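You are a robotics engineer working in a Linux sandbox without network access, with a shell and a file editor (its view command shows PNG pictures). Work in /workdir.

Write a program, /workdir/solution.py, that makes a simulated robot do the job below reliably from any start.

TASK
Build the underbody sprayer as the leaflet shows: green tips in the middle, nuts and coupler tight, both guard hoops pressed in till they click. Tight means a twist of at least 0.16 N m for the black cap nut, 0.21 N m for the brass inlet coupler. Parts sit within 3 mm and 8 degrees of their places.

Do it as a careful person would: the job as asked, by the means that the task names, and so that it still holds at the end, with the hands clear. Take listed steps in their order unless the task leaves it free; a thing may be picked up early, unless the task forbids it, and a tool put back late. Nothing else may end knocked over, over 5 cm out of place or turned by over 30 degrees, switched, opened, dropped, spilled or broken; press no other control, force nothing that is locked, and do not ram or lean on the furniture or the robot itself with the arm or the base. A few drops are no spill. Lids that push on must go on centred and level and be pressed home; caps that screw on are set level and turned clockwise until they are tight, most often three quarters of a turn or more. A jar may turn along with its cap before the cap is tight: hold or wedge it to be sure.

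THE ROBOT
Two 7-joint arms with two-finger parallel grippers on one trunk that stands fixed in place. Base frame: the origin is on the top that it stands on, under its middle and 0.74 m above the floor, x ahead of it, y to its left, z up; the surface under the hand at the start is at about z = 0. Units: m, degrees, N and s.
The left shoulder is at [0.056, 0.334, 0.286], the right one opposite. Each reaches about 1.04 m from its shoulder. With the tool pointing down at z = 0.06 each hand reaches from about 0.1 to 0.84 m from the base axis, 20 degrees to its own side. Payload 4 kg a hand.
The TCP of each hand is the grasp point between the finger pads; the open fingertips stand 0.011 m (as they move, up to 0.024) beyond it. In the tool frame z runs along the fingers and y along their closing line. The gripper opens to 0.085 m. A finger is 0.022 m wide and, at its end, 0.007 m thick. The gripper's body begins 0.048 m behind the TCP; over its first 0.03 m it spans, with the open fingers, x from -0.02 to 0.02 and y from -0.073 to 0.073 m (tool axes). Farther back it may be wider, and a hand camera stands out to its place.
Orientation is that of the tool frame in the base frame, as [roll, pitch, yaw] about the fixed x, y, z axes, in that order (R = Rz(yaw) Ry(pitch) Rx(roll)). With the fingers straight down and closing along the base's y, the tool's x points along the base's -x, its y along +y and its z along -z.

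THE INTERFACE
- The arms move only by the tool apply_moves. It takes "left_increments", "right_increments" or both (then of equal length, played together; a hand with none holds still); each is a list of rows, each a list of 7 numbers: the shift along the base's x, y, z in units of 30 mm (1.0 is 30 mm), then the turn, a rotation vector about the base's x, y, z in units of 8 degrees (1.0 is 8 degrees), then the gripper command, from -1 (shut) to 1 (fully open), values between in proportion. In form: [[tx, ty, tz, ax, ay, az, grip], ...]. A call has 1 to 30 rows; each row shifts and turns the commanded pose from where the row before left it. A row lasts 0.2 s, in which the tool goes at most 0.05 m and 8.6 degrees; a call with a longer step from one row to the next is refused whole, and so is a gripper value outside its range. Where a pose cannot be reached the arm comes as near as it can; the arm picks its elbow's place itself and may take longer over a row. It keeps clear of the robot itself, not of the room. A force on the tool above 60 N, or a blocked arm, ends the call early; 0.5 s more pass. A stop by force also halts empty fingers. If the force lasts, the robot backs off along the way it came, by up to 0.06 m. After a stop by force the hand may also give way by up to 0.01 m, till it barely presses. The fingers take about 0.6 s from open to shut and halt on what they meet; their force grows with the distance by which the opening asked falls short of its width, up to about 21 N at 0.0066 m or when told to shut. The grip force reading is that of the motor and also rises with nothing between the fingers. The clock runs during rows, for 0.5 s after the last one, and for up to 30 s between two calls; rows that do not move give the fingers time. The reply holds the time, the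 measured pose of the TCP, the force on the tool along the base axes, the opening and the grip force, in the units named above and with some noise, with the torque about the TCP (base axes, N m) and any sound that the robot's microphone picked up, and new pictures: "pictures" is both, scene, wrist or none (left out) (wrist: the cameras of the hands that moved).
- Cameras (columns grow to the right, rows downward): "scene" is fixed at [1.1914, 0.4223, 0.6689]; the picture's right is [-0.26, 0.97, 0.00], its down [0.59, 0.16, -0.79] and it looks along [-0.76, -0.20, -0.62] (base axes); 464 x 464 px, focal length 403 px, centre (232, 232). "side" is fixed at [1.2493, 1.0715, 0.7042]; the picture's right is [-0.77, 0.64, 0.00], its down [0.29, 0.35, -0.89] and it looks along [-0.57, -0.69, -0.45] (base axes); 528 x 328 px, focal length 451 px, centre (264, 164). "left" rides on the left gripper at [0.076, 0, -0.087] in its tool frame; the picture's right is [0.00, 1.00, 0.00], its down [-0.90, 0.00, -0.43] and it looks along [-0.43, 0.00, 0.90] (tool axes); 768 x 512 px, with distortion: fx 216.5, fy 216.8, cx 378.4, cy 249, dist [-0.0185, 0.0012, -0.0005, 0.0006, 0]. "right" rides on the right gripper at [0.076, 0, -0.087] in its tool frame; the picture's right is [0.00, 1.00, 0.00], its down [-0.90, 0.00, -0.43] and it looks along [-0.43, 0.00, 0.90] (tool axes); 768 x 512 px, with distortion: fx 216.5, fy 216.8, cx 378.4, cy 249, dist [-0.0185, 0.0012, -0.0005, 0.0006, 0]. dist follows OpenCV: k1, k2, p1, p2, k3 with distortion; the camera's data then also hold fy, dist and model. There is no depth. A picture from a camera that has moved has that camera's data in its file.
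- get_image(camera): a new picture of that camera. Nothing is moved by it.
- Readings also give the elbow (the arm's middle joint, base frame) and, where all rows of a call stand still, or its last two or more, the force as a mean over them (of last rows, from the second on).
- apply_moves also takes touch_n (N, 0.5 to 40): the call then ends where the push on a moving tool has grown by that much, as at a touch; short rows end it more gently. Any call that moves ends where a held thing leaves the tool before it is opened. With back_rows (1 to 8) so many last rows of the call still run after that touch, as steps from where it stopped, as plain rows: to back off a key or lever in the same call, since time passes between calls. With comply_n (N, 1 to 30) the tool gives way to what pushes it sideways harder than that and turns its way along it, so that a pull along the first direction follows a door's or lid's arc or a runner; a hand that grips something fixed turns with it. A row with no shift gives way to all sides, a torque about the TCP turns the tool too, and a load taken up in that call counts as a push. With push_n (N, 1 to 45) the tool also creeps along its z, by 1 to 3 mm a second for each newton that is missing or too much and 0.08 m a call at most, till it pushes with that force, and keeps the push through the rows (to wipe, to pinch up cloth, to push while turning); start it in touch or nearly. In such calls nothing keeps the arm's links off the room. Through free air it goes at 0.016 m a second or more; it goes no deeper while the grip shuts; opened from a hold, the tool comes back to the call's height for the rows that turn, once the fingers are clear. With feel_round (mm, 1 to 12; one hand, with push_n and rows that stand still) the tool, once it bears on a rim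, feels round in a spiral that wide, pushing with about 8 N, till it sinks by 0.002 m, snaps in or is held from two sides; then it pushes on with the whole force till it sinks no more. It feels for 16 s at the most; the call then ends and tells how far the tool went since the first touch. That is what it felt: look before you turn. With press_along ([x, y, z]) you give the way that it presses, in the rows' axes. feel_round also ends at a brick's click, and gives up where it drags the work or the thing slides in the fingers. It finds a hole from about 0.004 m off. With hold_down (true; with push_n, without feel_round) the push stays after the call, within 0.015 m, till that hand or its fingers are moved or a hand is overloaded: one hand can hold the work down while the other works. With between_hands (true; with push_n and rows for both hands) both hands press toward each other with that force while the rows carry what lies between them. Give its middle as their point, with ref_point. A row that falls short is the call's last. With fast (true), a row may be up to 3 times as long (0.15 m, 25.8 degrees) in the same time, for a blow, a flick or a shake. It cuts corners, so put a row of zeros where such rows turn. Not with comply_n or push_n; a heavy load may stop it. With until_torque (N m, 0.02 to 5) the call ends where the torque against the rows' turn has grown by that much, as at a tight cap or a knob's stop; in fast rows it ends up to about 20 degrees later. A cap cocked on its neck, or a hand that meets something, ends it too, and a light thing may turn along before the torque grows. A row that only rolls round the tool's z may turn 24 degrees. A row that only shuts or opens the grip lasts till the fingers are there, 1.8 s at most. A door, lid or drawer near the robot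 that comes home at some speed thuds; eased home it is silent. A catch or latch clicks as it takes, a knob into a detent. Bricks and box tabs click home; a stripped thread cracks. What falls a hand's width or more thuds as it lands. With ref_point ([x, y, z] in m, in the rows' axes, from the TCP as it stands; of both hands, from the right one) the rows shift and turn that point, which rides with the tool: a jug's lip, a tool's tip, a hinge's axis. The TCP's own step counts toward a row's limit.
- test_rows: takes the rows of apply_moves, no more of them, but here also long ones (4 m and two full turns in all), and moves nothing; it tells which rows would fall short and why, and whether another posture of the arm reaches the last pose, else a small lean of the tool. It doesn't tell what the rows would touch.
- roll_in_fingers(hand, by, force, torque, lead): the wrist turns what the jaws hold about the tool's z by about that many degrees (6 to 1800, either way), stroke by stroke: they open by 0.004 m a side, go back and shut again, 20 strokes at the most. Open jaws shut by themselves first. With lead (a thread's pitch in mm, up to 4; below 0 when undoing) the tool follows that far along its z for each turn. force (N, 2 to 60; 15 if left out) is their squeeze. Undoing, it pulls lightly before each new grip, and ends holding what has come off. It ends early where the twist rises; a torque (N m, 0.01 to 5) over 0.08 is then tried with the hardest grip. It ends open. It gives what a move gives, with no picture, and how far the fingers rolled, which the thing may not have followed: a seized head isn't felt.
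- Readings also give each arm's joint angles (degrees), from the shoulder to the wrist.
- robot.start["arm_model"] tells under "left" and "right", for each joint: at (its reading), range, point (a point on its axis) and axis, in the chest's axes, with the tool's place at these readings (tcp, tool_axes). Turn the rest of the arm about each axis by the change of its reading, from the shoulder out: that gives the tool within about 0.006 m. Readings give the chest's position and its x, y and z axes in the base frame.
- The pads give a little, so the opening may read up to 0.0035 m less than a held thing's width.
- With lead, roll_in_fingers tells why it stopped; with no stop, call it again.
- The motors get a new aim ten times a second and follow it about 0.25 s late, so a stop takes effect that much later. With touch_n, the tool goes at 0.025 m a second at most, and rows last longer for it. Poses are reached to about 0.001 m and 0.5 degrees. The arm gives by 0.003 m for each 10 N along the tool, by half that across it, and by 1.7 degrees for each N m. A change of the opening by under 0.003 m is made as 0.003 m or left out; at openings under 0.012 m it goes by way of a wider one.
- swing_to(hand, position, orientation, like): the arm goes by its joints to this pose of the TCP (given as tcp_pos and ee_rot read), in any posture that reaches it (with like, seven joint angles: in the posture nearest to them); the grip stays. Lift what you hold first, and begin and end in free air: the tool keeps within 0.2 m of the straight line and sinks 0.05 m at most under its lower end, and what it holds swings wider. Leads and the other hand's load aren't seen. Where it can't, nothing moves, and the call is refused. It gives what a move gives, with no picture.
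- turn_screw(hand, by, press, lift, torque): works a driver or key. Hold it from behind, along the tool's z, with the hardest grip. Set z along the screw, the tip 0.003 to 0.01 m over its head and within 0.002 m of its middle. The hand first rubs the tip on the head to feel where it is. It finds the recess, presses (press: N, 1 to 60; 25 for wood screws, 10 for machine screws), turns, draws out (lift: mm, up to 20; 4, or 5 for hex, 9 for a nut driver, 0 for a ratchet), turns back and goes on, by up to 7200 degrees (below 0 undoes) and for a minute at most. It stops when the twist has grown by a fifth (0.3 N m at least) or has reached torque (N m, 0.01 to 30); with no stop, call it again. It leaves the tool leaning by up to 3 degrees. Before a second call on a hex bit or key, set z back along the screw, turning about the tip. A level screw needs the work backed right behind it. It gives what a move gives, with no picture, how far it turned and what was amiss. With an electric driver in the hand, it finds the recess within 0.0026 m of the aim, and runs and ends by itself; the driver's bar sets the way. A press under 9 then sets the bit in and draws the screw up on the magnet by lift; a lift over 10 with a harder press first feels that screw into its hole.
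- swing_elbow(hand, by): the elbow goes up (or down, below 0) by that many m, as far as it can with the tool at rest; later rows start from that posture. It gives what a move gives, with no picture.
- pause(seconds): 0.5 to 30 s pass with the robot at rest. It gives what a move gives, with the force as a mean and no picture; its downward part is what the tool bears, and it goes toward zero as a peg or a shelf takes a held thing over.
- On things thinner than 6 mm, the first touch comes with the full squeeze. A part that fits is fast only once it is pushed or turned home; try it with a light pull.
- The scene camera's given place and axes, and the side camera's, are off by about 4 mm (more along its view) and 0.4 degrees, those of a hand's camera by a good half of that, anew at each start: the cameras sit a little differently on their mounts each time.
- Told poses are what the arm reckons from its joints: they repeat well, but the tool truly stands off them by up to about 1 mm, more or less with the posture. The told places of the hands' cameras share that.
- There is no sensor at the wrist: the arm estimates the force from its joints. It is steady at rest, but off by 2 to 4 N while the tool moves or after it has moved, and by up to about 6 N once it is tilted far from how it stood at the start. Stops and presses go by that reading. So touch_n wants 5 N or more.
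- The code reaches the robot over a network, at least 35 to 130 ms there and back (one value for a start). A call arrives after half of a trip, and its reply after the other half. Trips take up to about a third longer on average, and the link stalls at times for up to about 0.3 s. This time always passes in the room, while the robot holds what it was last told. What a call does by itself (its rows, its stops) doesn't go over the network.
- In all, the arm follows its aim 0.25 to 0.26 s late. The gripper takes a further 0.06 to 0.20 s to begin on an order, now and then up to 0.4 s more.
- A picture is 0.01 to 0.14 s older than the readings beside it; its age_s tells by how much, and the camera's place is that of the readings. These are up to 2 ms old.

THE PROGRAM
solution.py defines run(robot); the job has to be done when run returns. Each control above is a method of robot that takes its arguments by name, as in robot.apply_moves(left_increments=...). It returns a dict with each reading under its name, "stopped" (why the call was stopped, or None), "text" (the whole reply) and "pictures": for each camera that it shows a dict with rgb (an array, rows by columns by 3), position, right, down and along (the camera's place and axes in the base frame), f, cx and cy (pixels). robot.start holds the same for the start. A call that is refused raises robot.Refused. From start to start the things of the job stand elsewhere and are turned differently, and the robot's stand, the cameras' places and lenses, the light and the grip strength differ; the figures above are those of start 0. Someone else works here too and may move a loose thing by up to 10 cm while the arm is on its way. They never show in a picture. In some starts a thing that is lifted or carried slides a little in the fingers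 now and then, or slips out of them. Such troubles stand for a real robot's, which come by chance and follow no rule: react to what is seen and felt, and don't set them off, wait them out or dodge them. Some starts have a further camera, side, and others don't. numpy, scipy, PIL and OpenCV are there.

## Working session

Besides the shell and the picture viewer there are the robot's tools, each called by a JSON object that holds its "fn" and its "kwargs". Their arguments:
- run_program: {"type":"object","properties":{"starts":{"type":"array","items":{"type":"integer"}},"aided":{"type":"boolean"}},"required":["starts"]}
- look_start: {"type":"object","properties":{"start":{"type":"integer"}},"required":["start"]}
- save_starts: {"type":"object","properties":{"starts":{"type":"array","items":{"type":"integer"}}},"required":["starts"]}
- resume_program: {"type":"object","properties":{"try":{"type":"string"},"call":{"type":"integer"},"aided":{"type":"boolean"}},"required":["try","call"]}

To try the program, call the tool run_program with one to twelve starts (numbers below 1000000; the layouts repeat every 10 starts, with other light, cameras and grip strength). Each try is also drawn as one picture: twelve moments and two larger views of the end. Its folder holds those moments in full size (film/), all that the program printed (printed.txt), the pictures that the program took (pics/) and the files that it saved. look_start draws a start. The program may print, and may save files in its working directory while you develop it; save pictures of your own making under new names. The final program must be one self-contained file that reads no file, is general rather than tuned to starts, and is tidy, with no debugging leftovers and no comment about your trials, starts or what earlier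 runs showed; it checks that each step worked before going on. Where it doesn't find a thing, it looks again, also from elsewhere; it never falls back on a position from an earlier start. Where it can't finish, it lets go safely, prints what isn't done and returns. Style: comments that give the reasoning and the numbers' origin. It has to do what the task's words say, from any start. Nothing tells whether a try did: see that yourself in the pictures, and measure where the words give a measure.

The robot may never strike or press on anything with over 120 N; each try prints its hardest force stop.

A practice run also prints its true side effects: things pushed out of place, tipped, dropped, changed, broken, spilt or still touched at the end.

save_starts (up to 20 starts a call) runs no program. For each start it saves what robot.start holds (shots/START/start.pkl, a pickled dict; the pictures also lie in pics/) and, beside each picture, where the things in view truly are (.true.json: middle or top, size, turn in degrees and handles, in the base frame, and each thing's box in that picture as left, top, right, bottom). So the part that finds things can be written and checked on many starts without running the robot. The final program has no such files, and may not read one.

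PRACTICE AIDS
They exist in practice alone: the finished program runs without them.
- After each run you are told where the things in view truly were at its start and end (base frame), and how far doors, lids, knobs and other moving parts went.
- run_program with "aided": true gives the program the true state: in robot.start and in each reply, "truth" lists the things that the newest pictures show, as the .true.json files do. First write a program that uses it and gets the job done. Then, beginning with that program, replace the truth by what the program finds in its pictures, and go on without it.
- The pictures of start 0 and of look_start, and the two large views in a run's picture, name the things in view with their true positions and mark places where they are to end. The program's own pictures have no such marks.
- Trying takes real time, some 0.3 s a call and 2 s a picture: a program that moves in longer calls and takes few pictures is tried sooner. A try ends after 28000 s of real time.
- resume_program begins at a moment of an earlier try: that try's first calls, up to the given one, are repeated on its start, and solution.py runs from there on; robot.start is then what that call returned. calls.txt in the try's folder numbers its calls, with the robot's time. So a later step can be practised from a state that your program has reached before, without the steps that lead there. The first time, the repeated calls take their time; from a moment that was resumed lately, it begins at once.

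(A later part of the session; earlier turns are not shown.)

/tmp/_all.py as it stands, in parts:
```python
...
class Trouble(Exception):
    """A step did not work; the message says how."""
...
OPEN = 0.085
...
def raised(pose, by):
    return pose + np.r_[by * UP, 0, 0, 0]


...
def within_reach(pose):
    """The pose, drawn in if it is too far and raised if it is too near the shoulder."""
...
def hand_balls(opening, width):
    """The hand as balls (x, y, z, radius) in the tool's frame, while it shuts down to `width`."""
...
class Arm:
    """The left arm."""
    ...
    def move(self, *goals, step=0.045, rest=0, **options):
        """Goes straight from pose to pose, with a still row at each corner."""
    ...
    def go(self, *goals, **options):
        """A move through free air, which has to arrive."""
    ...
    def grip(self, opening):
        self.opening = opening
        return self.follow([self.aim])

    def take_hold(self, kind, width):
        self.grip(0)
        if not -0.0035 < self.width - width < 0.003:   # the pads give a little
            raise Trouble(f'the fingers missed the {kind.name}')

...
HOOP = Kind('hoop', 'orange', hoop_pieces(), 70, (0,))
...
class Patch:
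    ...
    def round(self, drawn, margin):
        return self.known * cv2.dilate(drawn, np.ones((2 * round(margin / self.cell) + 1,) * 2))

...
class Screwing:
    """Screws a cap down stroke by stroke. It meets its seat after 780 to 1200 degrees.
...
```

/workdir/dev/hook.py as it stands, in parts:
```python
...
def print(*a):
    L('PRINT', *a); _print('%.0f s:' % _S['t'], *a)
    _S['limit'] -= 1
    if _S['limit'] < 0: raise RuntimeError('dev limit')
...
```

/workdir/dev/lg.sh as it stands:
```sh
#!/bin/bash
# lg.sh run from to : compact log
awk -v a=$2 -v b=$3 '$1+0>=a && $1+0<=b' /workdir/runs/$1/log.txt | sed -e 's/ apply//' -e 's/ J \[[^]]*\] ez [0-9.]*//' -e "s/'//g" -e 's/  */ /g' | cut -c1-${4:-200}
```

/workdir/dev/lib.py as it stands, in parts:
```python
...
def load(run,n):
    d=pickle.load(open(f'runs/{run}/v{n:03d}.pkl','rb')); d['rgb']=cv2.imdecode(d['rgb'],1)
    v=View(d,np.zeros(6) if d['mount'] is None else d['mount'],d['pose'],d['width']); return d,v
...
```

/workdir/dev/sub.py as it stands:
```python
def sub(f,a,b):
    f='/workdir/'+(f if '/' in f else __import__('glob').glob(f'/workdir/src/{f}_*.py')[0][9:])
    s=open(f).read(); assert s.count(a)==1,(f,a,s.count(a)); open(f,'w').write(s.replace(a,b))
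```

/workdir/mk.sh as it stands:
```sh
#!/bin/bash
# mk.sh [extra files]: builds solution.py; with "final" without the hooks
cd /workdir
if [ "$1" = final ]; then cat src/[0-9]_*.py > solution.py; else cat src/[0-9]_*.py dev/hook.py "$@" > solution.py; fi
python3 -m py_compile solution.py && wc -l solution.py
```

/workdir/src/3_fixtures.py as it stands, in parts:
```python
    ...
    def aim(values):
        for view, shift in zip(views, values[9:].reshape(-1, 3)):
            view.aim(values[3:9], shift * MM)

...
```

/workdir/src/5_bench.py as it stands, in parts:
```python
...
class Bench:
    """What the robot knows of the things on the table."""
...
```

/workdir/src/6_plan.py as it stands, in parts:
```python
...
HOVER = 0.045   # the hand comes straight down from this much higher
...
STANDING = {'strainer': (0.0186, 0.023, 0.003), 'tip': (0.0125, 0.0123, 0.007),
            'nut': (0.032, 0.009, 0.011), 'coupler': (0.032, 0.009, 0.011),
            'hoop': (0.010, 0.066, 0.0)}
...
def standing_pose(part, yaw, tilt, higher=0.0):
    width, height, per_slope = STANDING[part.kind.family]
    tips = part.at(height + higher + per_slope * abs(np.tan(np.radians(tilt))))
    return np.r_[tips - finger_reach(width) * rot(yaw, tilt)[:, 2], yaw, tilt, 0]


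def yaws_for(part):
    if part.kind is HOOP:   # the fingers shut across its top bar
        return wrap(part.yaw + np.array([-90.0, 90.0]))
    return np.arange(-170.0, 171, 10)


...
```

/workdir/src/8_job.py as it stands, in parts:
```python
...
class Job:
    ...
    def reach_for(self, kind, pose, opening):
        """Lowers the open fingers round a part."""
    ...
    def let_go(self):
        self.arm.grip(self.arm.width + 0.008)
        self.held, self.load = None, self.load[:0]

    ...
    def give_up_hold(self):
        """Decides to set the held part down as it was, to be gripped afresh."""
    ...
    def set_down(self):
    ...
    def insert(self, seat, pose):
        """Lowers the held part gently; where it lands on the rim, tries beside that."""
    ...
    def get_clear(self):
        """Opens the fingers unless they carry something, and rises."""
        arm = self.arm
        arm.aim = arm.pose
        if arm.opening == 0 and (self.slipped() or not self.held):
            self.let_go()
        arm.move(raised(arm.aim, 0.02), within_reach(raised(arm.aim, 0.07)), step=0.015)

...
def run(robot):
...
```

```bash
cd /workdir && grep -h "INHAND" runs/01[35]_*/log.txt | wc -l; grep "INHAND.*TRUE" runs/01[35]_*/log.txt | awk '{n=NF; x=$(n-4); y=$(n-3); z=$(n-2); t=$n; if (x*x+y*y>6.25 || z*z>7 || t>3) print}' | cut -c6-150; grep -h INSERTED runs/015_*/log.txt | awk '{print $3, ($8*$8+$9*$9>2.2)?"nudged":"direct"}' | sort | uniq -c
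```

```text
195
013_start33/log.txt: 798.2 INHAND black nut shift -1.1 -1.4 -0.0 score 0.86 TRUE off 1.5 1.1 -0.8 tilt 5
013_start39/log.txt: 599.8 INHAND black nut shift -1.1 0.2 0.0 score 0.85 TRUE off 0.7 1.6 0.5 tilt 5
013_start39/log.txt: 613.0 INHAND black nut shift 0.6 -0.3 -0.0 score 0.92 TRUE off 0.1 2.3 0.9 tilt 5
013_start39/log.txt:1073.7 INHAND orange hoop shift 9.2 -0.5 -0.0 score 0.78 TRUE off 0.8 1.3 -1.7 tilt 14
013_start39/log.txt:1114.0 INHAND orange hoop shift 12.3 -0.5 -0.0 score 0.78 TRUE off 321.2 -253.5 77.4 tilt 0
015_start40/log.txt: 509.0 INHAND black nut shift 0.1 0.1 0.0 score 0.95 TRUE off 2.2 1.5 -1.1 tilt 1
015_start42/log.txt: 314.1 INHAND black nut shift -2.8 0.9 0.0 score 0.93 TRUE off 0.1 -0.1 -3.0 tilt 0
015_start42/log.txt:1069.9 INHAND orange hoop shift 10.0 0.9 0.0 score 0.77 TRUE off -246.8 305.5 103.8 tilt 0
015_start42/log.txt:1127.7 INHAND orange hoop shift 8.2 0.8 0.0 score 0.77 TRUE off -1.2 -0.5 0.3 tilt 14
015_start43/log.txt:1202.1 INHAND orange hoop shift 10.4 -0.2 -0.0 score 0.80 TRUE off -284.7 271.5 104.3 tilt 0
015_start43/log.txt:1251.5 INHAND orange hoop shift 8.7 0.6 0.0 score 0.76 TRUE off -1.2 0.1 0.3 tilt 14
015_start44/log.txt:1052.3 INHAND orange hoop shift 10.1 0.0 0.0 score 0.82 TRUE off -171.8 350.7 102.8 tilt 0
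015_start44/log.txt:1100.5 INHAND orange hoop shift 9.8 -0.3 -0.0 score 0.80 TRUE off 0.5 0.6 -0.3 tilt 14
015_start45/log.txt:1169.3 INHAND orange hoop shift 11.4 -0.3 -0.0 score 0.76 TRUE off 0.3 0.5 0.2 tilt 14
015_start45/log.txt:1223.5 INHAND orange hoop shift 11.4 -0.5 -0.0 score 0.77 TRUE off 297.6 -250.9 80.5 tilt 0
015_start46/log.txt:1067.6 INHAND orange hoop shift 4.2 2.4 0.0 score 0.78 TRUE off -0.7 -0.2 -0.6 tilt 7
015_start46/log.txt:1114.6 INHAND orange hoop shift 11.9 1.4 0.0 score 0.77 TRUE off 323.0 -253.0 76.9 tilt 0
015_start47/log.txt: 175.1 INHAND blue strainer shift 0.4 0.3 0.0 score 0.93 TRUE off -1.1 -0.1 -0.2 tilt 7
015_start47/log.txt: 719.0 INHAND black nut shift -0.3 0.7 0.0 score 0.93 TRUE off -0.9 -0.9 -0.2 tilt 7
015_start47/log.txt:1054.8 INHAND orange hoop shift 11.1 0.3 0.0 score 0.79 TRUE off -249.0 285.9 103.2 tilt 0
015_start47/log.txt:1107.9 INHAND orange hoop shift 14.4 0.2 0.0 score 0.75 TRUE off -0.3 -0.9 0.3 tilt 21
015_start48/log.txt: 131.1 INHAND blue strainer shift -0.3 -0.3 -0.0 score 0.96 TRUE off 0.9 0.1 -0.1 tilt 5
015_start49/log.txt:1063.0 INHAND orange hoop shift 11.4 1.3 0.0 score 0.79 TRUE off -0.1 0.5 -0.0 tilt 14
015_start49/log.txt:1110.7 INHAND orange hoop shift 14.1 1.1 0.0 score 0.79 TRUE off 321.7 -253.1 82.2 tilt 0
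    133 True direct
      2 True nudged
```

```bash
cd /workdir && for r in runs/015_* runs/013_start33 runs/013_start39; do echo $r; grep "SURVEY" $r/log.txt | sed 's/.*bar \[\([^]]*\)\].*/\1/' | awk '{s=sprintf("%.0f,%.0f,%.1f",$1*1000,$2*1000,$3); if(s!=p) printf "%s  ", s; p=s} END{print ""}' | cut -c1-260; grep FEEL $r/log.txt | awk '$4>0.1{printf "%s/%s@%s ", $4,$6,$NF} END{print ""}'; done
```

```text
runs/015_start40
388,209,-180.8  388,210,-180.8  390,212,173.4  391,210,170.6  392,207,168.4  392,207,168.3  392,208,168.2  392,207,168.3  392,208,168.3  392,207,168.2  392,207,168.3  392,208,168.3  392,207,168.3  392,208,168.3  
0.35/0.45@1181 0.29/0.52@1194 0.47/0.64@1223 0.37/0.62@1144 0.18/0.31@1110 
runs/015_start41
404,180,-179.0  405,180,-179.0  404,180,-179.0  405,180,-179.0  405,179,-179.0  405,180,-179.0  405,179,-178.9  405,180,-179.0  

runs/015_start42
392,235,18.2  393,234,17.8  393,234,16.9  393,233,16.8  393,233,16.5  394,230,16.7  394,230,16.6  
0.40/0.70@1110 0.37/0.53@1195 0.28/0.54@1202 0.40/0.58@1257 0.23/0.39@1110 
runs/015_start43
411,117,-176.9  411,117,-176.8  412,117,-176.9  412,118,-177.5  412,118,-177.9  411,118,-178.1  412,120,-178.6  395,121,-177.6  
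0.29/0.52@1190 0.39/0.53@1245 0.28/0.38@1235 0.32/0.47@1239 0.30/0.39@1160 
runs/015_start44
408,188,-8.6  408,189,-8.7  407,190,-8.6  408,191,-9.5  406,191,-10.1  405,194,-10.1  406,194,-10.0  
0.47/0.71@1199 0.43/0.56@1203 0.32/0.48@1113 0.47/0.69@1206 0.28/0.39@1110 
runs/015_start45
402,284,9.0  402,283,8.6  402,283,8.2  404,283,8.0  405,284,7.5  405,283,7.5  407,284,6.8  405,284,6.9  
0.39/0.53@1192 0.26/0.42@1220 0.34/0.44@1203 0.25/0.39@1194 0.15/0.31@1110 0.29/0.52@1180 
runs/015_start46
415,72,175.8  414,70,175.3  409,72,172.4  408,72,172.6  408,70,172.8  408,67,172.6  407,67,172.6  
0.49/0.70@1199 0.37/0.66@1214 0.33/0.53@1200 0.45/0.65@1211 0.26/0.43@1110 
runs/015_start47
296,187,-173.5  295,186,-173.7  294,185,-174.1  294,185,-174.4  294,185,-174.6  295,184,-176.2  295,184,-176.1  
0.36/0.58@1199 0.27/0.42@1197 0.19/0.39@1113 0.16/0.25@1130 0.24/0.42@1240 0.13/0.18@1270 0.21/0.36@1367 
runs/015_start48
404,259,-17.5  404,258,-17.5  404,259,-17.5  404,258,-17.5  404,259,-17.5  404,258,-17.5  404,259,-17.5  404,258,-17.5  404,259,-17.5  404,258,-17.5  

runs/015_start49
404,198,171.9  404,197,171.5  403,196,171.2  402,194,171.4  401,194,171.2  401,190,170.7  401,191,170.6  
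0.39/0.57@1207 0.29/0.36@1195 0.39/0.61@1190 0.33/0.54@1199 0.26/0.41@1110 
runs/013_start33
409,119,-176.9  410,116,177.0  409,119,176.2  409,119,176.3  409,119,176.2  408,119,176.2  408,120,175.8  
0.26/0.38@1195 0.33/0.49@1239 0.24/0.39@1198 0.31/0.55@1220 0.21/0.40@1145 
runs/013_start39
405,200,171.7  410,202,171.9  412,203,170.2  418,205,169.9  
0.31/0.48@1110 0.37/0.56@1200 0.32/0.50@1216 0.26/0.41@1196 0.18/0.33@1110 
```

```bash
cd /workdir && grep "SURVEY\|DONE\|PUT" runs/015_start43/log.txt | tail -12 | cut -c1-110; dev/lg.sh 015_start43 1040 1170 150 | grep -v "VIEW\|edges\|best" | head -90
```

```text
 882.7 SURVEY bar [   0.412     0.1184 -177.9018] tray [0.7259 0.163  1.1424] leaflet [  0.322  -0.064 174.   
 895.1 PUT black nut (132, -12)
1008.1 DONE black nut (132, -12) turned 1274
1017.6 SURVEY bar [   0.411     0.1184 -178.1442] tray [0.7259 0.1632 1.0213] leaflet [  0.322  -0.064 174.   
1060.4 PUT brass coupler (0, 46)
1162.5 DONE brass coupler (0, 46) turned 1195
1185.4 SURVEY bar [   0.4116    0.1196 -178.5878] tray [0.7259 0.1627 0.8967] leaflet [  0.322  -0.064 174.   
1197.8 PUT orange hoop (-178, 0)
1227.8 DONE orange hoop (-178, 0) turned 0
1236.9 SURVEY bar [   0.3953    0.1213 -177.5877] tray [0.7259 0.1627 0.8967] leaflet [  0.322  -0.064 174.   
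1249.5 PUT orange hoop (178, 0)
1276.9 DONE orange hoop (178, 0) turned 0
1040.8 #669 28 p [529.3 245.5 69.8 -10.8 -36.1 0.2] F [0.6, 2.4, 1.2] Mz 0.06 w 32.0 
1043.0 #670 8 {touch_n: 8} p [529.1 246.0 32.8 -10.8 -36.1 0.2] F [-0.4, 0.2, 0.7] Mz -0.05 w 32.0 
1046.0 #671 11 {touch_n: 5} p [529.5 245.7 26.7 -10.9 -36.1 0.1] F [-0.8, 0.2, 0.4] Mz -0.07 w 32.0 STOP stopped in row 11 (left hand): the force on t
1047.4 #672 1 p [529.5 245.7 26.6 -10.9 -36.1 0.1] F [-0.3, 0.3, -0.3] Mz -0.07 w 40.6 
1049.0 #673 5 p [529.4 245.5 72.0 -10.9 -36.0 0.1] F [-0.1, 0.3, -0.4] Mz -0.03 w 40.6 
1049.0 TAKE brass coupler [520.0 248.0 12.5] yaw 169 tilt 0 score 0.00 pose [520.0 248.0 31.9 -10.0 0.0 0.0] open 42.0 cost 0.0 for (0, 46)
1051.0 #674 6 p [444.6 261.7 85.0 -9.9 0.3 -0.4] F [0.9, -2.0, -1.0] Mz 0.05 w 43.3 
1051.0 REPLAN brass coupler [523.1 247.7 12.5] yaw 169 tilt 0 score 0.00 pose [523.1 247.7 31.9 -10.0 0.0 0.0] open 42.0 cost 0.0
1052.5 #676 3 p [523.4 247.3 76.7 -9.9 -0.0 -0.2] F [0.0, 0.5, -0.7] Mz 0.08 w 43.3 
1052.5 identify brass coupler [522.6 247.8 12.5] yaw 169 tilt 0 score 0.82
1053.9 #678 1 p [523.1 247.2 77.0 -9.9 0.1 -0.3] F [0.1, 0.5, -0.5] Mz 0.07 w 43.3 
1056.7 #679 11 {touch_n: 8} p [523.0 247.1 30.9 -9.9 -0.0 -0.2] F [1.1, -1.1, 1.1] Mz 0.01 w 43.3 
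1058.2 #680 1 p [523.1 247.2 31.2 -9.9 -0.0 0.0] F [2.4, -1.0, 1.1] Mz -0.02 w 32.0 
1060.4 #681 8 p [522.4 247.3 76.6 -9.9 -0.0 0.0] F [-0.3, 0.4, -1.7] Mz -0.1 w 32.0 
1060.4 PUT brass coupler (0, 46)
1064.0 #682 14 p [354.2 23.9 159.4 39.9 -0.1 0.0] F [0.6, -1.3, -1.1] Mz 0.0 w 32.0 
1064.0 INHAND brass coupler shift -1.7 0.5 0.0 score 0.86 TRUE off -0.7 -0.8 0.2 tilt 0
1064.0 SEEN red strainer [411.9 73.4 83.0] yaw -178 tilt 0 score 0.79
1064.0 LOCATE brass coupler [411.9 73.4 83.5] yaw -178 tilt 0 score 0.00 off bar model -0.6 1.0 0.0
1065.1 #684 2 p [411.9 74.0 136.9 40.2 -0.2 0.1] F [-0.8, -1.7, -0.9] Mz 0.04 w 32.0 
1066.5 #685 4 {touch_n: 8} p [412.0 73.3 121.7 40.2 -0.0 0.0] F [0.0, -0.5, 0.6] Mz -0.19 w 32.0 
1070.6 #686 18 {touch_n: 6} p [412.3 73.1 102.2 40.2 -0.0 0.0] F [-0.8, 0.6, 3.6] Mz 0.07 w 32.0 
1070.6 INSERTED True above rest 0.0 nudge 0.3 -0.4
1072.0 #687 1 p [412.3 73.1 102.2 40.2 -0.0 -0.1] F [0.4, -0.2, -1.3] Mz 0.05 w 40.6 
1073.6 #688 5 p [412.3 73.4 145.3 40.2 -0.0 -0.1] F [-0.7, -1.7, -0.3] Mz 0.03 w 40.6 
1074.8 #689 3 p [357.0 20.5 159.4 43.1 0.1 0.2] F [0.3, -0.5, 0.2] Mz -0.01 w 40.2 
1074.8 SEEN brass coupler [412.2 72.6 83.5] yaw -178 tilt 0 score 0.86
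1075.9 #691 2 p [412.4 72.4 147.6 43.1 -0.1 -0.1] F [0.8, -0.7, -0.9] Mz -0.08 w 44.1 
1078.7 #692 11 {touch_n: 8} p [412.5 72.6 102.7 43.1 -0.0 -0.1] F [0.1, -2.5, -0.1] Mz 0.16 w 44.1 
1078.7 SCREW 0 43.15835909809722 -116.84164090190278
1080.3 #693 1 p [412.2 73.0 103.8 43.1 -0.0 -0.1] F [-1.5, -1.5, 0.1] Mz 0.15 w 31.6 
1084.1 #694 16 {fast: False, push_n: 5} p [412.0 72.5 102.7 -77.0 -0.0 0.1] F [-0.1, 1.6, 4.3] Mz 0.13 w 31.6 
1085.5 #695 1 p [412.0 72.5 102.7 -77.0 -0.0 0.1] F [1.0, 0.5, -0.4] Mz 0.1 w 41.3 
1087.8 #696 6 {fast: True} p [412.9 72.3 100.4 43.2 0.1 -0.1] F [0.6, -1.2, -2.1] Mz -0.14 w 41.3 
1088.8 #697 1 p [412.6 72.9 100.0 43.4 0.2 -0.1] F [-0.4, -0.3, -0.8] Mz -0.08 w 31.6 
1091.2 #698 8 {fast: True} p [411.3 72.9 98.5 -117.2 0.4 0.1] F [-4.0, -1.6, -0.8] Mz 0.13 w 31.6 
1092.2 #699 1 p [412.6 72.8 99.5 -116.8 -0.0 -0.3] F [0.4, -1.4, -1.3] Mz -0.06 w 41.0 
1095.3 #700 8 {fast: True} p [412.6 73.2 99.2 43.3 -0.0 0.0] F [-0.7, 3.0, -2.2] Mz 0.01 w 41.0 
1096.4 #701 1 p [412.8 73.1 99.3 43.3 -0.0 0.0] F [-0.4, 2.1, -1.7] Mz 0.05 w 31.6 
1098.8 #702 8 {fast: True} p [411.1 72.7 97.4 -117.2 0.2 0.3] F [-1.7, -2.5, -0.1] Mz 0.03 w 31.2 
1100.7 #703 1 p [412.3 73.3 98.7 -116.6 0.2 -0.2] F [1.2, 0.4, -1.6] Mz -0.01 w 41.7 
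1103.0 #704 8 {fast: True} p [412.2 72.2 98.6 43.7 0.1 -0.4] F [-0.2, 0.7, -1.7] Mz -0.11 w 41.7 
1104.7 #705 1 p [411.8 72.5 98.2 43.4 -0.0 -0.2] F [-2.2, 0.8, -1.6] Mz -0.15 w 32.0 
1107.0 #706 8 {fast: True} p [412.3 74.1 96.4 -117.1 -0.0 0.3] F [-3.8, 0.4, -0.5] Mz -0.06 w 32.0 
1108.4 #707 1 p [412.5 74.0 96.5 -117.0 -0.0 0.3] F [-1.1, -1.1, 1.5] Mz -0.02 w 41.3 
1111.5 #708 8 {fast: True} p [412.3 72.9 97.5 43.3 0.2 -0.1] F [0.5, 0.2, 0.0] Mz 0.01 w 41.3 
1112.6 #709 1 p [412.4 72.7 97.6 43.3 0.2 -0.1] F [1.6, -0.1, -0.4] Mz -0.03 w 31.6 
1115.1 #710 8 {fast: True, until_torque: 0.3} p [412.1 73.6 96.0 -116.8 -0.1 0.2] F [0.2, -1.2, -1.7] Mz 0.09 w 31.6 
1116.8 #711 1 p [412.5 72.7 96.9 -116.8 0.2 -0.2] F [0.5, -1.3, -1.6] Mz 0.07 w 41.3 
1119.9 #712 8 {fast: True} p [412.7 72.8 97.1 43.3 0.2 0.1] F [0.1, -1.0, -0.4] Mz 0.05 w 41.3 
1120.8 #713 1 p [412.7 73.4 96.3 43.3 0.2 0.0] F [2.5, -1.8, -0.7] Mz 0.09 w 31.2 
1121.6 #714 1 {fast: True} p [412.7 73.4 96.3 40.9 0.2 0.0] F [-0.4, -2.7, -0.6] Mz 0.1 w 31.2 
1123.1 #715 1 {fast: True} p [412.7 73.4 96.3 38.5 0.3 -0.1] F [0.3, -2.3, -1.3] Mz 0.04 w 31.2 
1123.9 #716 1 {fast: True} p [412.7 73.4 96.3 36.0 0.3 -0.1] F [-0.8, 0.1, -0.3] Mz 0.04 w 31.2 
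1124.6 #717 1 {fast: True} p [412.7 73.4 96.2 33.3 0.4 -0.1] F [-0.3, 2.0, -0.1] Mz 0.04 w 31.2 
1124.6 FEEL mean 0.05 peak 0.05 zero 0.01 sd 0.09 turned 770
1126.9 #718 8 {fast: True, until_torque: 0.3} p [412.3 73.5 94.8 -117.2 -0.2 0.2] F [-1.4, -2.5, -0.3] Mz -0.01 w 31.2 
1127.9 #719 1 p [412.6 72.4 96.0 -116.8 0.1 -0.2] F [0.1, -2.3, -0.4] Mz -0.08 w 41.0 
1130.4 #720 8 {fast: True} p [412.3 72.3 96.0 43.4 0.1 -0.3] F [0.2, -0.3, -0.9] Mz 0.0 w 41.0 
1131.5 #721 1 p [412.3 72.5 95.8 43.3 0.1 -0.2] F [0.4, -0.8, -1.1] Mz -0.02 w 32.0 
1132.3 #722 1 {fast: True} p [412.3 72.6 95.7 40.6 0.1 -0.2] F [-0.2, -0.2, 0.2] Mz 0.0 w 32.0 
1133.0 #723 1 {fast: True} p [412.3 72.6 95.7 38.3 0.1 -0.2] F [-1.0, -1.1, 0.4] Mz -0.02 w 32.0 
1133.8 #724 1 {fast: True} p [412.2 72.6 95.7 35.9 0.2 -0.2] F [0.2, -0.9, -0.6] Mz -0.04 w 32.0 
1134.5 #725 1 {fast: True} p [412.2 72.6 95.7 33.3 0.2 -0.2] F [-0.5, -1.2, 0.8] Mz -0.02 w 32.0 
1134.5 FEEL mean -0.02 peak -0.02 zero -0.00 sd 0.09 turned 930
1136.9 #726 8 {fast: True, until_torque: 0.3} p [412.8 74.1 94.2 -116.9 -0.2 0.1] F [-3.5, 3.6, -3.7] Mz 0.0 w 32.0 
1138.2 #727 1 p [413.0 74.0 94.3 -117.1 -0.2 0.1] F [-0.6, 0.4, -3.3] Mz -0.07 w 41.3 
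1140.7 #728 8 {fast: True} p [412.7 72.2 95.5 43.3 0.1 -0.3] F [0.3, -1.4, -1.6] Mz -0.11 w 41.3 
1141.7 #729 1 p [412.5 72.5 95.4 43.2 0.1 -0.2] F [-0.6, 0.2, -1.0] Mz -0.06 w 31.6 
1142.4 #730 1 {fast: True} p [412.5 72.5 95.3 40.8 0.2 -0.2] F [1.2, 0.5, -0.3] Mz -0.15 w 31.6 
1143.2 #731 1 {fast: True} p [412.5 72.5 95.3 38.6 0.2 -0.2] F [0.9, 0.5, 0.5] Mz 0.01 w 31.6 
1144.0 #732 1 {fast: True} p [412.5 72.6 95.3 36.2 0.2 -0.2] F [0.0, 0.5, 0.9] Mz -0.12 w 31.6 
1144.7 #733 1 {fast: True} p [412.5 72.6 95.3 33.7 0.2 -0.2] F [-0.7, -0.3, -0.4] Mz 0.06 w 31.6 
1144.7 FEEL mean -0.04 peak -0.01 zero -0.01 sd 0.09 turned 1090
1146.0 #734 8 {fast: True, until_torque: 0.3} p [412.2 73.6 94.3 -6.9 -0.1 0.1] F [1.2, -1.5, 0.1] Mz -0.23 w 31.6 STOP stopped in row 4 (left hand): 
1147.0 #735 1 p [412.2 73.5 94.3 -6.9 -0.1 0.1] F [0.3, -1.6, 0.3] Mz -0.18 w 41.0 
1148.2 #736 3 {fast: True} p [411.3 72.1 96.5 43.4 -0.1 0.1] F [0.4, -0.4, 0.4] Mz 0.04 w 41.0 
1149.2 #737 1 p [411.4 72.6 96.3 43.4 -0.1 0.1] F [0.5, -0.2, -0.1] Mz 0.05 w 31.6 
1149.9 #738 1 {fast: True} p [411.4 72.6 96.3 40.6 -0.1 0.1] F [-0.2, -0.8, -0.3] Mz 0.14 w 31.6 
1150.7 #739 1 {fast: True} p [411.5 72.8 96.5 38.1 -0.0 0.0] F [0.1, 0.3, -0.6] Mz 0.2 w 31.6 
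1151.5 #740 1 {fast: True} p [411.5 72.8 96.5 35.9 -0.0 0.0] F [-0.6, -0.3, -0.9] Mz 0.36 w 31.6 
1152.2 #741 1 {fast: True} p [411.4 72.9 96.5 33.7 0.1 0.0] F [-0.1, -1.6, -1.4] Mz 0.37 w 31.6 
1153.1 #742 1 {fast: True} p [411.3 72.9 96.4 31.1 0.1 -0.1] F [0.9, -1.6, -0.5] Mz 0.4 w 31.6 
1153.8 #743 1 {fast: True} p [411.3 73.0 96.4 28.7 0.1 -0.1] F [-0.1, -0.6, -0.6] Mz 0.37 w 32.0 
1154.6 #744 1 {fast: True} p [411.4 73.0 96.4 25.9 0.3 0.1] F [-2.3, -1.0, -0.5] Mz 0.36 w 32.0 
1155.3 #745 1 {fast: True} p [411.4 73.1 96.4 23.5 -0.0 0.1] F [-0.3, -0.8, -0.7] Mz 0.26 w 32.0 
1156.1 #746 1 {fast: True} p [411.5 73.2 96.4 21.1 0.1 0.1] F [0.6, -0.8, -2.1] Mz 0.24 w 32.0 
1156.8 #747 1 {fast: True} p [410.9 73.0 96.5 18.6 0.1 0.0] F [-0.3, -1.6, -1.1] Mz 0.22 w 31.6 
1157.6 #748 1 {fast: True} p [411.3 73.5 96.3 15.9 -0.0 0.0] F [-2.1, 0.8, 0.6] Mz 0.3 w 31.6 
1158.4 #749 1 {fast: True} p [411.8 73.6 96.3 13.6 0.1 0.1] F [-1.7, 1.0, 0.8] Mz 0.27 w 31.6 
```

```bash
cd /workdir && dev/lg.sh 015_start43 1197 1280 250 | grep -v "VIEW\|edges\|best" | sed 's/stopped in row/row/; s/the force on the tool changed by as much as was asked/touch/' | head -60; for r in runs/015_start4[2-79]; do echo $r; grep "touch_n': [34]0" $r/log.txt | sed -e 's/ J \[[^]]*\] ez [0-9.]*//' | cut -c1-130; done
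```

```text
1197.8 #774 8 p [96.2 155.1 138.2 -77.7 -14.1 -0.1] F [0.4, 0.2, -1.0] Mz -0.08 w 9.7 
1197.8 PUT orange hoop (-178, 0)
1202.1 #775 18 p [534.3 176.1 197.5 -43.6 -0.2 0.1] F [0.7, -1.1, 0.6] Mz -0.01 w 9.7 
1202.1 INHAND orange hoop shift 10.4 -0.2 -0.0 score 0.80 TRUE off -284.7 271.5 104.3 tilt 0
1202.1 LOCATE orange hoop [589.4 124.2 102.0] yaw -179 tilt 0 score 0.00 off bar model -0.2 0.3 0.0
1204.3 #777 7 p [589.6 118.7 152.4 -88.8 -14.4 -0.2] F [0.1, 0.0, 0.7] Mz 0.06 w 9.7 
1205.6 #778 4 {touch_n: 8} p [589.7 118.6 136.7 -88.7 -14.3 -0.2] F [2.4, 0.2, -2.0] Mz 0.18 w 9.7 
1209.6 #779 15 {touch_n: 6} p [590.0 118.7 121.4 -88.7 -14.3 -0.1] F [1.9, 0.1, 1.0] Mz 0.18 w 9.7 STOP row 15 (left hand): touch; the commanded pose now l 
1209.6 INSERTED True above rest 0.4 nudge 0.4 0.1
1210.7 #780 1 p [589.9 118.7 121.3 -88.7 -14.3 -0.2] F [1.7, 0.2, 0.6] Mz 0.18 w 17.9 
1212.2 #781 5 p [589.7 118.5 166.0 -88.7 -14.2 -0.1] F [0.2, -0.4, -1.8] Mz -0.09 w 17.9 
1213.6 #782 3 p [587.9 199.9 197.4 -88.8 0.2 0.4] F [1.2, 0.5, -1.2] Mz 0.03 w 17.9 
1213.6 SEEN orange hoop [588.9 125.1 102.0] yaw -178 tilt 0 score 0.94
1214.7 #784 2 p [589.2 124.7 167.1 -88.6 0.2 -0.1] F [1.6, 0.7, -1.0] Mz 0.02 w 26.1 
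1217.4 #785 11 {touch_n: 8} p [588.5 125.2 121.3 -88.6 0.3 -0.1] F [0.2, -0.4, -0.3] Mz -0.03 w 26.1 
1218.6 #786 1 p [588.5 125.5 121.4 -88.6 0.3 -0.1] F [0.3, -0.4, 0.0] Mz -0.05 w 9.4 
1224.3 #787 26 {touch_n: 30} p [590.1 124.1 101.1 -88.7 0.7 0.6] F [-4.7, 0.3, 16.9] Mz 0.05 w 5.9 heard: snap
1225.3 #788 2 p [589.8 124.2 101.1 -88.6 0.6 0.1] F [-0.2, -1.6, 3.6] Mz 0.05 w 5.9 
1226.2 #789 1 p [588.5 124.9 98.7 -88.6 -0.0 0.1] F [0.8, -1.9, -0.5] Mz 0.12 w 14.0 
1227.8 #790 5 p [588.1 125.4 144.2 -88.6 0.1 0.0] F [-0.3, -1.6, 0.2] Mz -0.26 w 14.0 
1227.8 DONE orange hoop (-178, 0) turned 0
1229.6 #791 6 p [383.1 139.3 202.1 -75.0 -0.1 0.0] F [-0.5, -0.9, 0.3] Mz -0.1 w 85.0 
1234.2 #793 20 p [383.7 127.9 201.9 64.9 -0.0 -0.3] F [-1.4, -1.7, 0.8] Mz -0.05 w 85.0 
1236.9 #795 10 p [387.0 133.4 195.6 0.3 5.1 0.2] F [-1.0, -0.5, -0.3] Mz 0.09 w 85.0 
1236.9 SURVEY bar [ 0.3953 0.1213 -177.5877] tray [0.7259 0.1627 0.8967] leaflet [ 0.322 -0.064 174. ] mount [-1.314 -0.7333 -2.1866 -2.9779 1.3307 0.4218]
1236.9 orange hoop [144.3 171.8 74.0] yaw 12 tilt 0 score 0.78
1236.9 TAKE orange hoop [144.3 171.8 74.0] yaw 12 tilt 0 score 0.78 pose [145.6 166.1 93.3 -77.6 -14.0 0.0] open 20.0 cost 0.9 for (178, 0)
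1240.6 #797 12 p [131.8 231.4 185.2 -77.5 -6.9 -0.1] F [2.0, -1.2, 0.3] Mz 0.04 w 39.8 
1240.6 REPLAN orange hoop [143.9 172.2 74.0] yaw 12 tilt 0 score 0.78 pose [145.1 166.6 93.3 -77.5 -14.0 0.0] open 20.0 cost 0.9
1241.9 #799 3 p [145.0 166.4 136.6 -77.4 -14.0 -0.2] F [-0.2, -1.1, 0.0] Mz 0.02 w 39.8 
1241.9 identify orange hoop [144.1 172.3 74.0] yaw 13 tilt 0 score 0.87
1243.4 #801 1 p [145.2 166.7 138.0 -77.4 -13.9 -0.2] F [-0.4, -1.0, 0.3] Mz 0.0 w 19.5 
1246.2 #802 11 {touch_n: 8} p [145.5 166.3 93.9 -77.6 -14.0 0.1] F [0.1, 0.0, -0.8] Mz 0.21 w 19.5 
1247.3 #803 1 p [145.6 166.2 93.8 -77.6 -14.0 0.1] F [0.0, 0.3, -0.7] Mz 0.2 w 9.7 
1249.5 #804 8 p [145.4 166.9 139.0 -77.6 -13.9 0.1] F [-1.0, -0.3, -1.7] Mz -0.12 w 9.7 
1249.5 PUT orange hoop (178, 0)
1251.5 #805 7 p [162.2 165.8 197.4 -42.7 -0.1 0.0] F [0.2, -0.1, -0.8] Mz -0.02 w 9.7 
1251.5 INHAND orange hoop shift 8.7 0.6 0.0 score 0.76 TRUE off -1.2 0.1 0.3 tilt 14
1251.5 LOCATE orange hoop [217.3 113.1 102.0] yaw -177 tilt 0 score 0.00 off bar model -0.2 -0.6 0.0
1253.6 #807 7 p [218.0 105.8 152.8 -87.6 -14.0 0.1] F [-0.6, -1.3, -1.3] Mz 0.1 w 9.7 
1255.0 #808 4 {touch_n: 8} p [217.3 106.6 138.0 -87.4 -14.0 0.1] F [-0.6, -3.2, -1.9] Mz 0.06 w 9.7 
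1258.5 #809 15 {touch_n: 6} p [217.7 107.2 121.1 -87.5 -14.1 0.1] F [-0.5, -1.3, 3.3] Mz 0.05 w 9.7 
1258.5 INSERTED True above rest -0.7 nudge 0.1 0.3
1259.5 #810 1 p [218.0 107.0 119.7 -87.5 -14.1 0.1] F [-0.1, -1.7, -0.3] Mz 0.03 w 17.9 
1261.0 #811 5 p [217.3 107.2 165.1 -87.5 -14.1 0.1] F [0.0, 0.4, -2.5] Mz -0.16 w 17.9 
1262.5 #812 3 p [214.2 190.0 197.6 -87.7 0.1 0.2] F [0.6, -0.9, -0.1] Mz -0.02 w 17.9 
1262.5 SEEN orange hoop [217.4 113.5 102.0] yaw -178 tilt 0 score 0.93
1263.7 #814 2 p [217.1 113.0 166.9 -87.7 -0.3 0.0] F [1.2, -0.8, -0.8] Mz 0.0 w 26.1 
1266.5 #815 11 {touch_n: 8} p [217.5 113.4 121.8 -87.6 -0.2 0.0] F [-0.6, 0.3, -0.8] Mz 0.05 w 26.1 
1267.7 #816 1 p [217.4 113.4 121.8 -87.6 -0.2 0.1] F [-0.7, 0.1, -0.4] Mz 0.05 w 9.4 
1273.4 #817 26 {touch_n: 30} p [217.7 112.2 99.0 -87.7 0.1 0.4] F [-3.0, 3.7, 23.1] Mz -0.01 w 5.5 heard: snap
1274.4 #818 2 p [217.6 112.2 98.9 -87.7 0.1 0.2] F [-0.9, 0.4, 3.3] Mz 0.01 w 5.5 
1275.3 #819 1 p [217.6 113.2 97.4 -87.7 -0.0 0.2] F [0.3, 1.7, 0.8] Mz -0.02 w 14.0 
1276.9 #820 5 p [217.3 113.8 142.9 -87.7 0.1 0.3] F [-0.5, 0.3, 0.8] Mz -0.17 w 14.0 
1276.9 DONE orange hoop (178, 0) turned 0
1278.8 #821 7 p [217.9 113.5 212.9 -87.7 0.2 0.3] F [-0.7, -1.1, -0.8] Mz -0.24 w 14.0 
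1279.8 #822 2 p [217.3 113.4 299.6 -87.7 0.3 0.3] F [0.2, -0.2, -1.5] Mz 0.04 w 14.0 
1279.8 PRINT The sprayer is built.
runs/015_start42
1093.7   #672 apply 26 {'touch_n': 30} p [565.4 281.1 103.3 -73.1 0.5 0.7] F [-6.4, 1.5, 25.1] Mz 0.07 w 7.0  heard: snap
1149.9   #704 apply 26 {'touch_n': 30} p [223.8 180.2 103.1 -73.4 0.3 0.0] F [-0.6, 1.4, 0.8] Mz -0.05 w 7.0 STOP stopped in row 2
runs/015_start43
1224.3   #787 apply 26 {'touch_n': 30} p [590.1 124.1 101.1 -88.7 0.7 0.6] F [-4.7, 0.3, 16.9] Mz 0.05 w 5.9  heard: snap
1273.4   #817 apply 26 {'touch_n': 30} p [217.7 112.2 99.0 -87.7 0.1 0.4] F [-3.0, 3.7, 23.1] Mz -0.01 w 5.5  heard: snap
runs/015_start44
1072.5   #686 apply 26 {'touch_n': 30} p [581.6 163.4 120.5 -100.0 -0.1 0.5] F [-0.5, 2.0, 1.2] Mz 0.16 w 9.3 STOP stopped in row 
1120.0   #716 apply 26 {'touch_n': 30} p [230.7 222.5 120.3 -100.4 -7.0 0.0] F [-2.8, 0.8, 1.1] Mz 0.07 w 9.6 STOP stopped in row 
runs/015_start45
1193.2   #751 apply 26 {'touch_n': 30} p [584.0 303.5 103.1 -83.5 0.3 0.8] F [-7.2, 0.9, 21.3] Mz 0.06 w 7.2  heard: snap
1247.0   #781 apply 26 {'touch_n': 30} p [229.4 255.8 97.7 -83.1 -14.0 0.2] F [0.1, 0.3, 25.8] Mz 0.08 w 5.6  heard: snap
runs/015_start46
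1088.0   #707 apply 26 {'touch_n': 30} p [584.1 43.4 121.4 -97.4 0.2 0.3] F [0.1, 0.9, 0.5] Mz 0.2 w 9.6 STOP stopped in row 19 (l
1133.7   #737 apply 26 {'touch_n': 30} p [231.1 89.5 120.0 -97.4 -0.0 0.5] F [0.0, 0.9, -1.1] Mz 0.09 w 9.3 STOP stopped in row 12
runs/015_start47
1078.9   #699 apply 26 {'touch_n': 30} p [473.5 194.1 99.7 -86.5 0.3 0.5] F [-6.2, -1.6, 17.7] Mz 0.08 w 6.0  heard: snap
1131.5   #729 apply 26 {'touch_n': 30} p [117.6 168.0 98.1 -86.0 -14.1 0.0] F [-3.0, -0.4, 21.6] Mz -0.09 w 6.0  heard: snap
runs/015_start49
1083.0   #709 apply 26 {'touch_n': 30} p [577.4 161.6 120.3 -99.4 0.2 0.5] F [0.2, 1.0, 2.9] Mz -0.03 w 9.2 STOP stopped in row 17
1133.9   #739 apply 26 {'touch_n': 30} p [225.8 217.0 98.8 -99.5 -6.9 0.2] F [-2.1, 3.0, 28.1] Mz -0.1 w 5.7  heard: snap
```

```bash
cd /workdir && cat > /tmp/e3.py <<'E'
import sys; sys.path.insert(0,'dev')
from sub import sub
sub('8','''        opening = round(max(self.arm.opening, self.arm.width), 3)
        return np.vstack([hand_balls(opening, opening), self.load])
''','''        """The hand and its load. The fingers may take part of the next move to open or close."""
        narrow, wide = sorted(np.round([self.arm.width, self.arm.opening or self.arm.width], 3))
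        return np.vstack([hand_balls(wide, narrow), self.load])
''')
sub('8','''    def let_go(self):
        self.arm.grip(self.arm.width + 0.008)
        self.held, self.load = None, self.load[:0]

    def rise(self):
        self.arm.go(raised(self.arm.aim, 0.012), raised(self.arm.aim, HOVER), step=0.015)
''','''    def let_go(self, by=0.008):
        self.arm.grip(min(self.arm.width + by, OPEN))
        self.held, self.load = None, self.load[:0]

    def rise(self, by=HOVER):
        self.arm.go(raised(self.arm.aim, 0.012), raised(self.arm.aim, by), step=0.015)
''')
sub('8','''        if seat.rest > seat.home:
            seat.failures += 1   # until it has worked
            width = STANDING[seat.kind.family][0]
            if seat.kind is HOOP:
                yaw = min(yaws_for(part), key=lambda other: abs(other - yaw))
                self.reach_for(HOOP, standing_pose(part, yaw, tilt), width + 0.016)
                self.arm.take_hold(HOOP, width)
                self.press()
            else:
                screwing = Screwing(self.arm, seat, part, tilt)
                self.reach_for(seat.kind, screwing.pose(yaw), width + 0.012)
                screwing.run(yaw, last)
            seat.done = True
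            self.let_go()
            self.rise()
            self.bar_known = False   # the bar is light, and screwing drags it a little
        seat.done = True

    def press(self):
        """Presses a hoop home. Its clips take at about 25 N, and the arm gives 0.6 mm for each."""
        arm, start = self.arm, self.arm.aim
        for force in 30, 40:
            arm.move(raised(start, -0.03), step=0.0012, touch_n=force)
            arm.move(np.r_[start[:2], arm.pose[2], start[3:]], step=0.005)   # eases off
            if arm.clicked:
                return
        raise Trouble('the hoop did not click')
''','''        if seat.rest == seat.home:
            seat.done = True
            return
        seat.failures += 1       # until it has worked
        self.bar_known = False   # the bar is light, and this work drags it a little
        width = STANDING[seat.kind.family][0]
        if seat.kind is HOOP:
            pose = standing_pose(part, min(yaws_for(part), key=lambda y: abs(y - yaw)), tilt)
            self.reach_for(HOOP, pose, width + 0.016)
            self.arm.take_hold(HOOP, width)
            self.press()
        else:
            screwing = Screwing(self.arm, seat, part, tilt)
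            pose = screwing.pose(yaw)
            self.reach_for(seat.kind, pose, width + 0.012)
            screwing.run(yaw, last)
        seat.done = True
        self.let_go(0.02 if seat.kind is HOOP else 0.008)
        self.rise(pose[2] + HOVER - self.arm.aim[2])

    def press(self):
        """Presses a hoop home; its clips take at about 25 N.

        It may first slide up between the fingers, by some 20 mm, till their links bear on it.
        """
        arm, start = self.arm, self.arm.aim
        for force, depth in (30, 0.03), (40, 0.04):
            arm.move(raised(start, -depth), step=0.0012, touch_n=force)
            arm.move(np.r_[start[:2], arm.pose[2], start[3:]], step=0.005)   # eases off
            if arm.clicked:
                return
        raise Trouble('the hoop did not click')
''')
sub('8','''        """Sets down what is still held, and lifts the hand clear of everything."""
        try:
            self.get_clear()
            if self.held:
                self.give_up_hold()
                self.set_down()
        except (Trouble, self.arm.robot.Refused) as trouble:
            print(f'While clearing the hand: {trouble}.')
        self.arm.move(within_reach(raised(self.arm.aim, max(0.3 - self.arm.aim[2], 0))))
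''','''        """Sets down what is still held, and lifts the hand clear of everything."""
        arm = self.arm
        self.get_clear()
        if self.held:
            try:
                self.give_up_hold()
                self.set_down()
            except self.faults:   # then it is lowered right here, till it touches
                arm.move(raised(arm.aim, 0.02 - arm.aim[2]), step=0.003, touch_n=6)
                self.let_go()
        arm.move(within_reach(raised(arm.aim, max(0.3 - arm.aim[2], 0))))
''')
sub('8',"            except (Trouble, self.arm.robot.Refused) as trouble:\n                print(f'Trying","            except self.faults as trouble:\n                print(f'Trying")
sub('8','''        self.arm, self.bench = Arm(robot), Bench()
''','''        self.arm, self.bench = Arm(robot), Bench()
        # A fit to a picture that shows nothing of use ends in one of the last two.
        self.faults = (Trouble, robot.Refused, ValueError, cv2.error)
''')
E
python3 /tmp/e3.py && ./mk.sh && awk 'length>100{print FILENAME": "FNR": "length}' src/*.py; grep -n "touch_n': 40" runs/*/log.txt | head -3 | cut -c1-200
```

```text
1706 solution.py
src/2_view.py: 24: 105
src/3_fixtures.py: 8: 102
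src/3_fixtures.py: 126: 107
src/5_bench.py: 65: 102
src/5_bench.py: 97: 103
src/5_bench.py: 100: 102
src/5_bench.py: 115: 102
src/6_plan.py: 167: 105
src/6_plan.py: 170: 101
src/8_job.py: 58: 107
src/8_job.py: 69: 106
src/8_job.py: 91: 105
src/8_job.py: 100: 101
src/8_job.py: 110: 107
src/8_job.py: 119: 112
src/8_job.py: 173: 103
src/8_job.py: 307: 102
```

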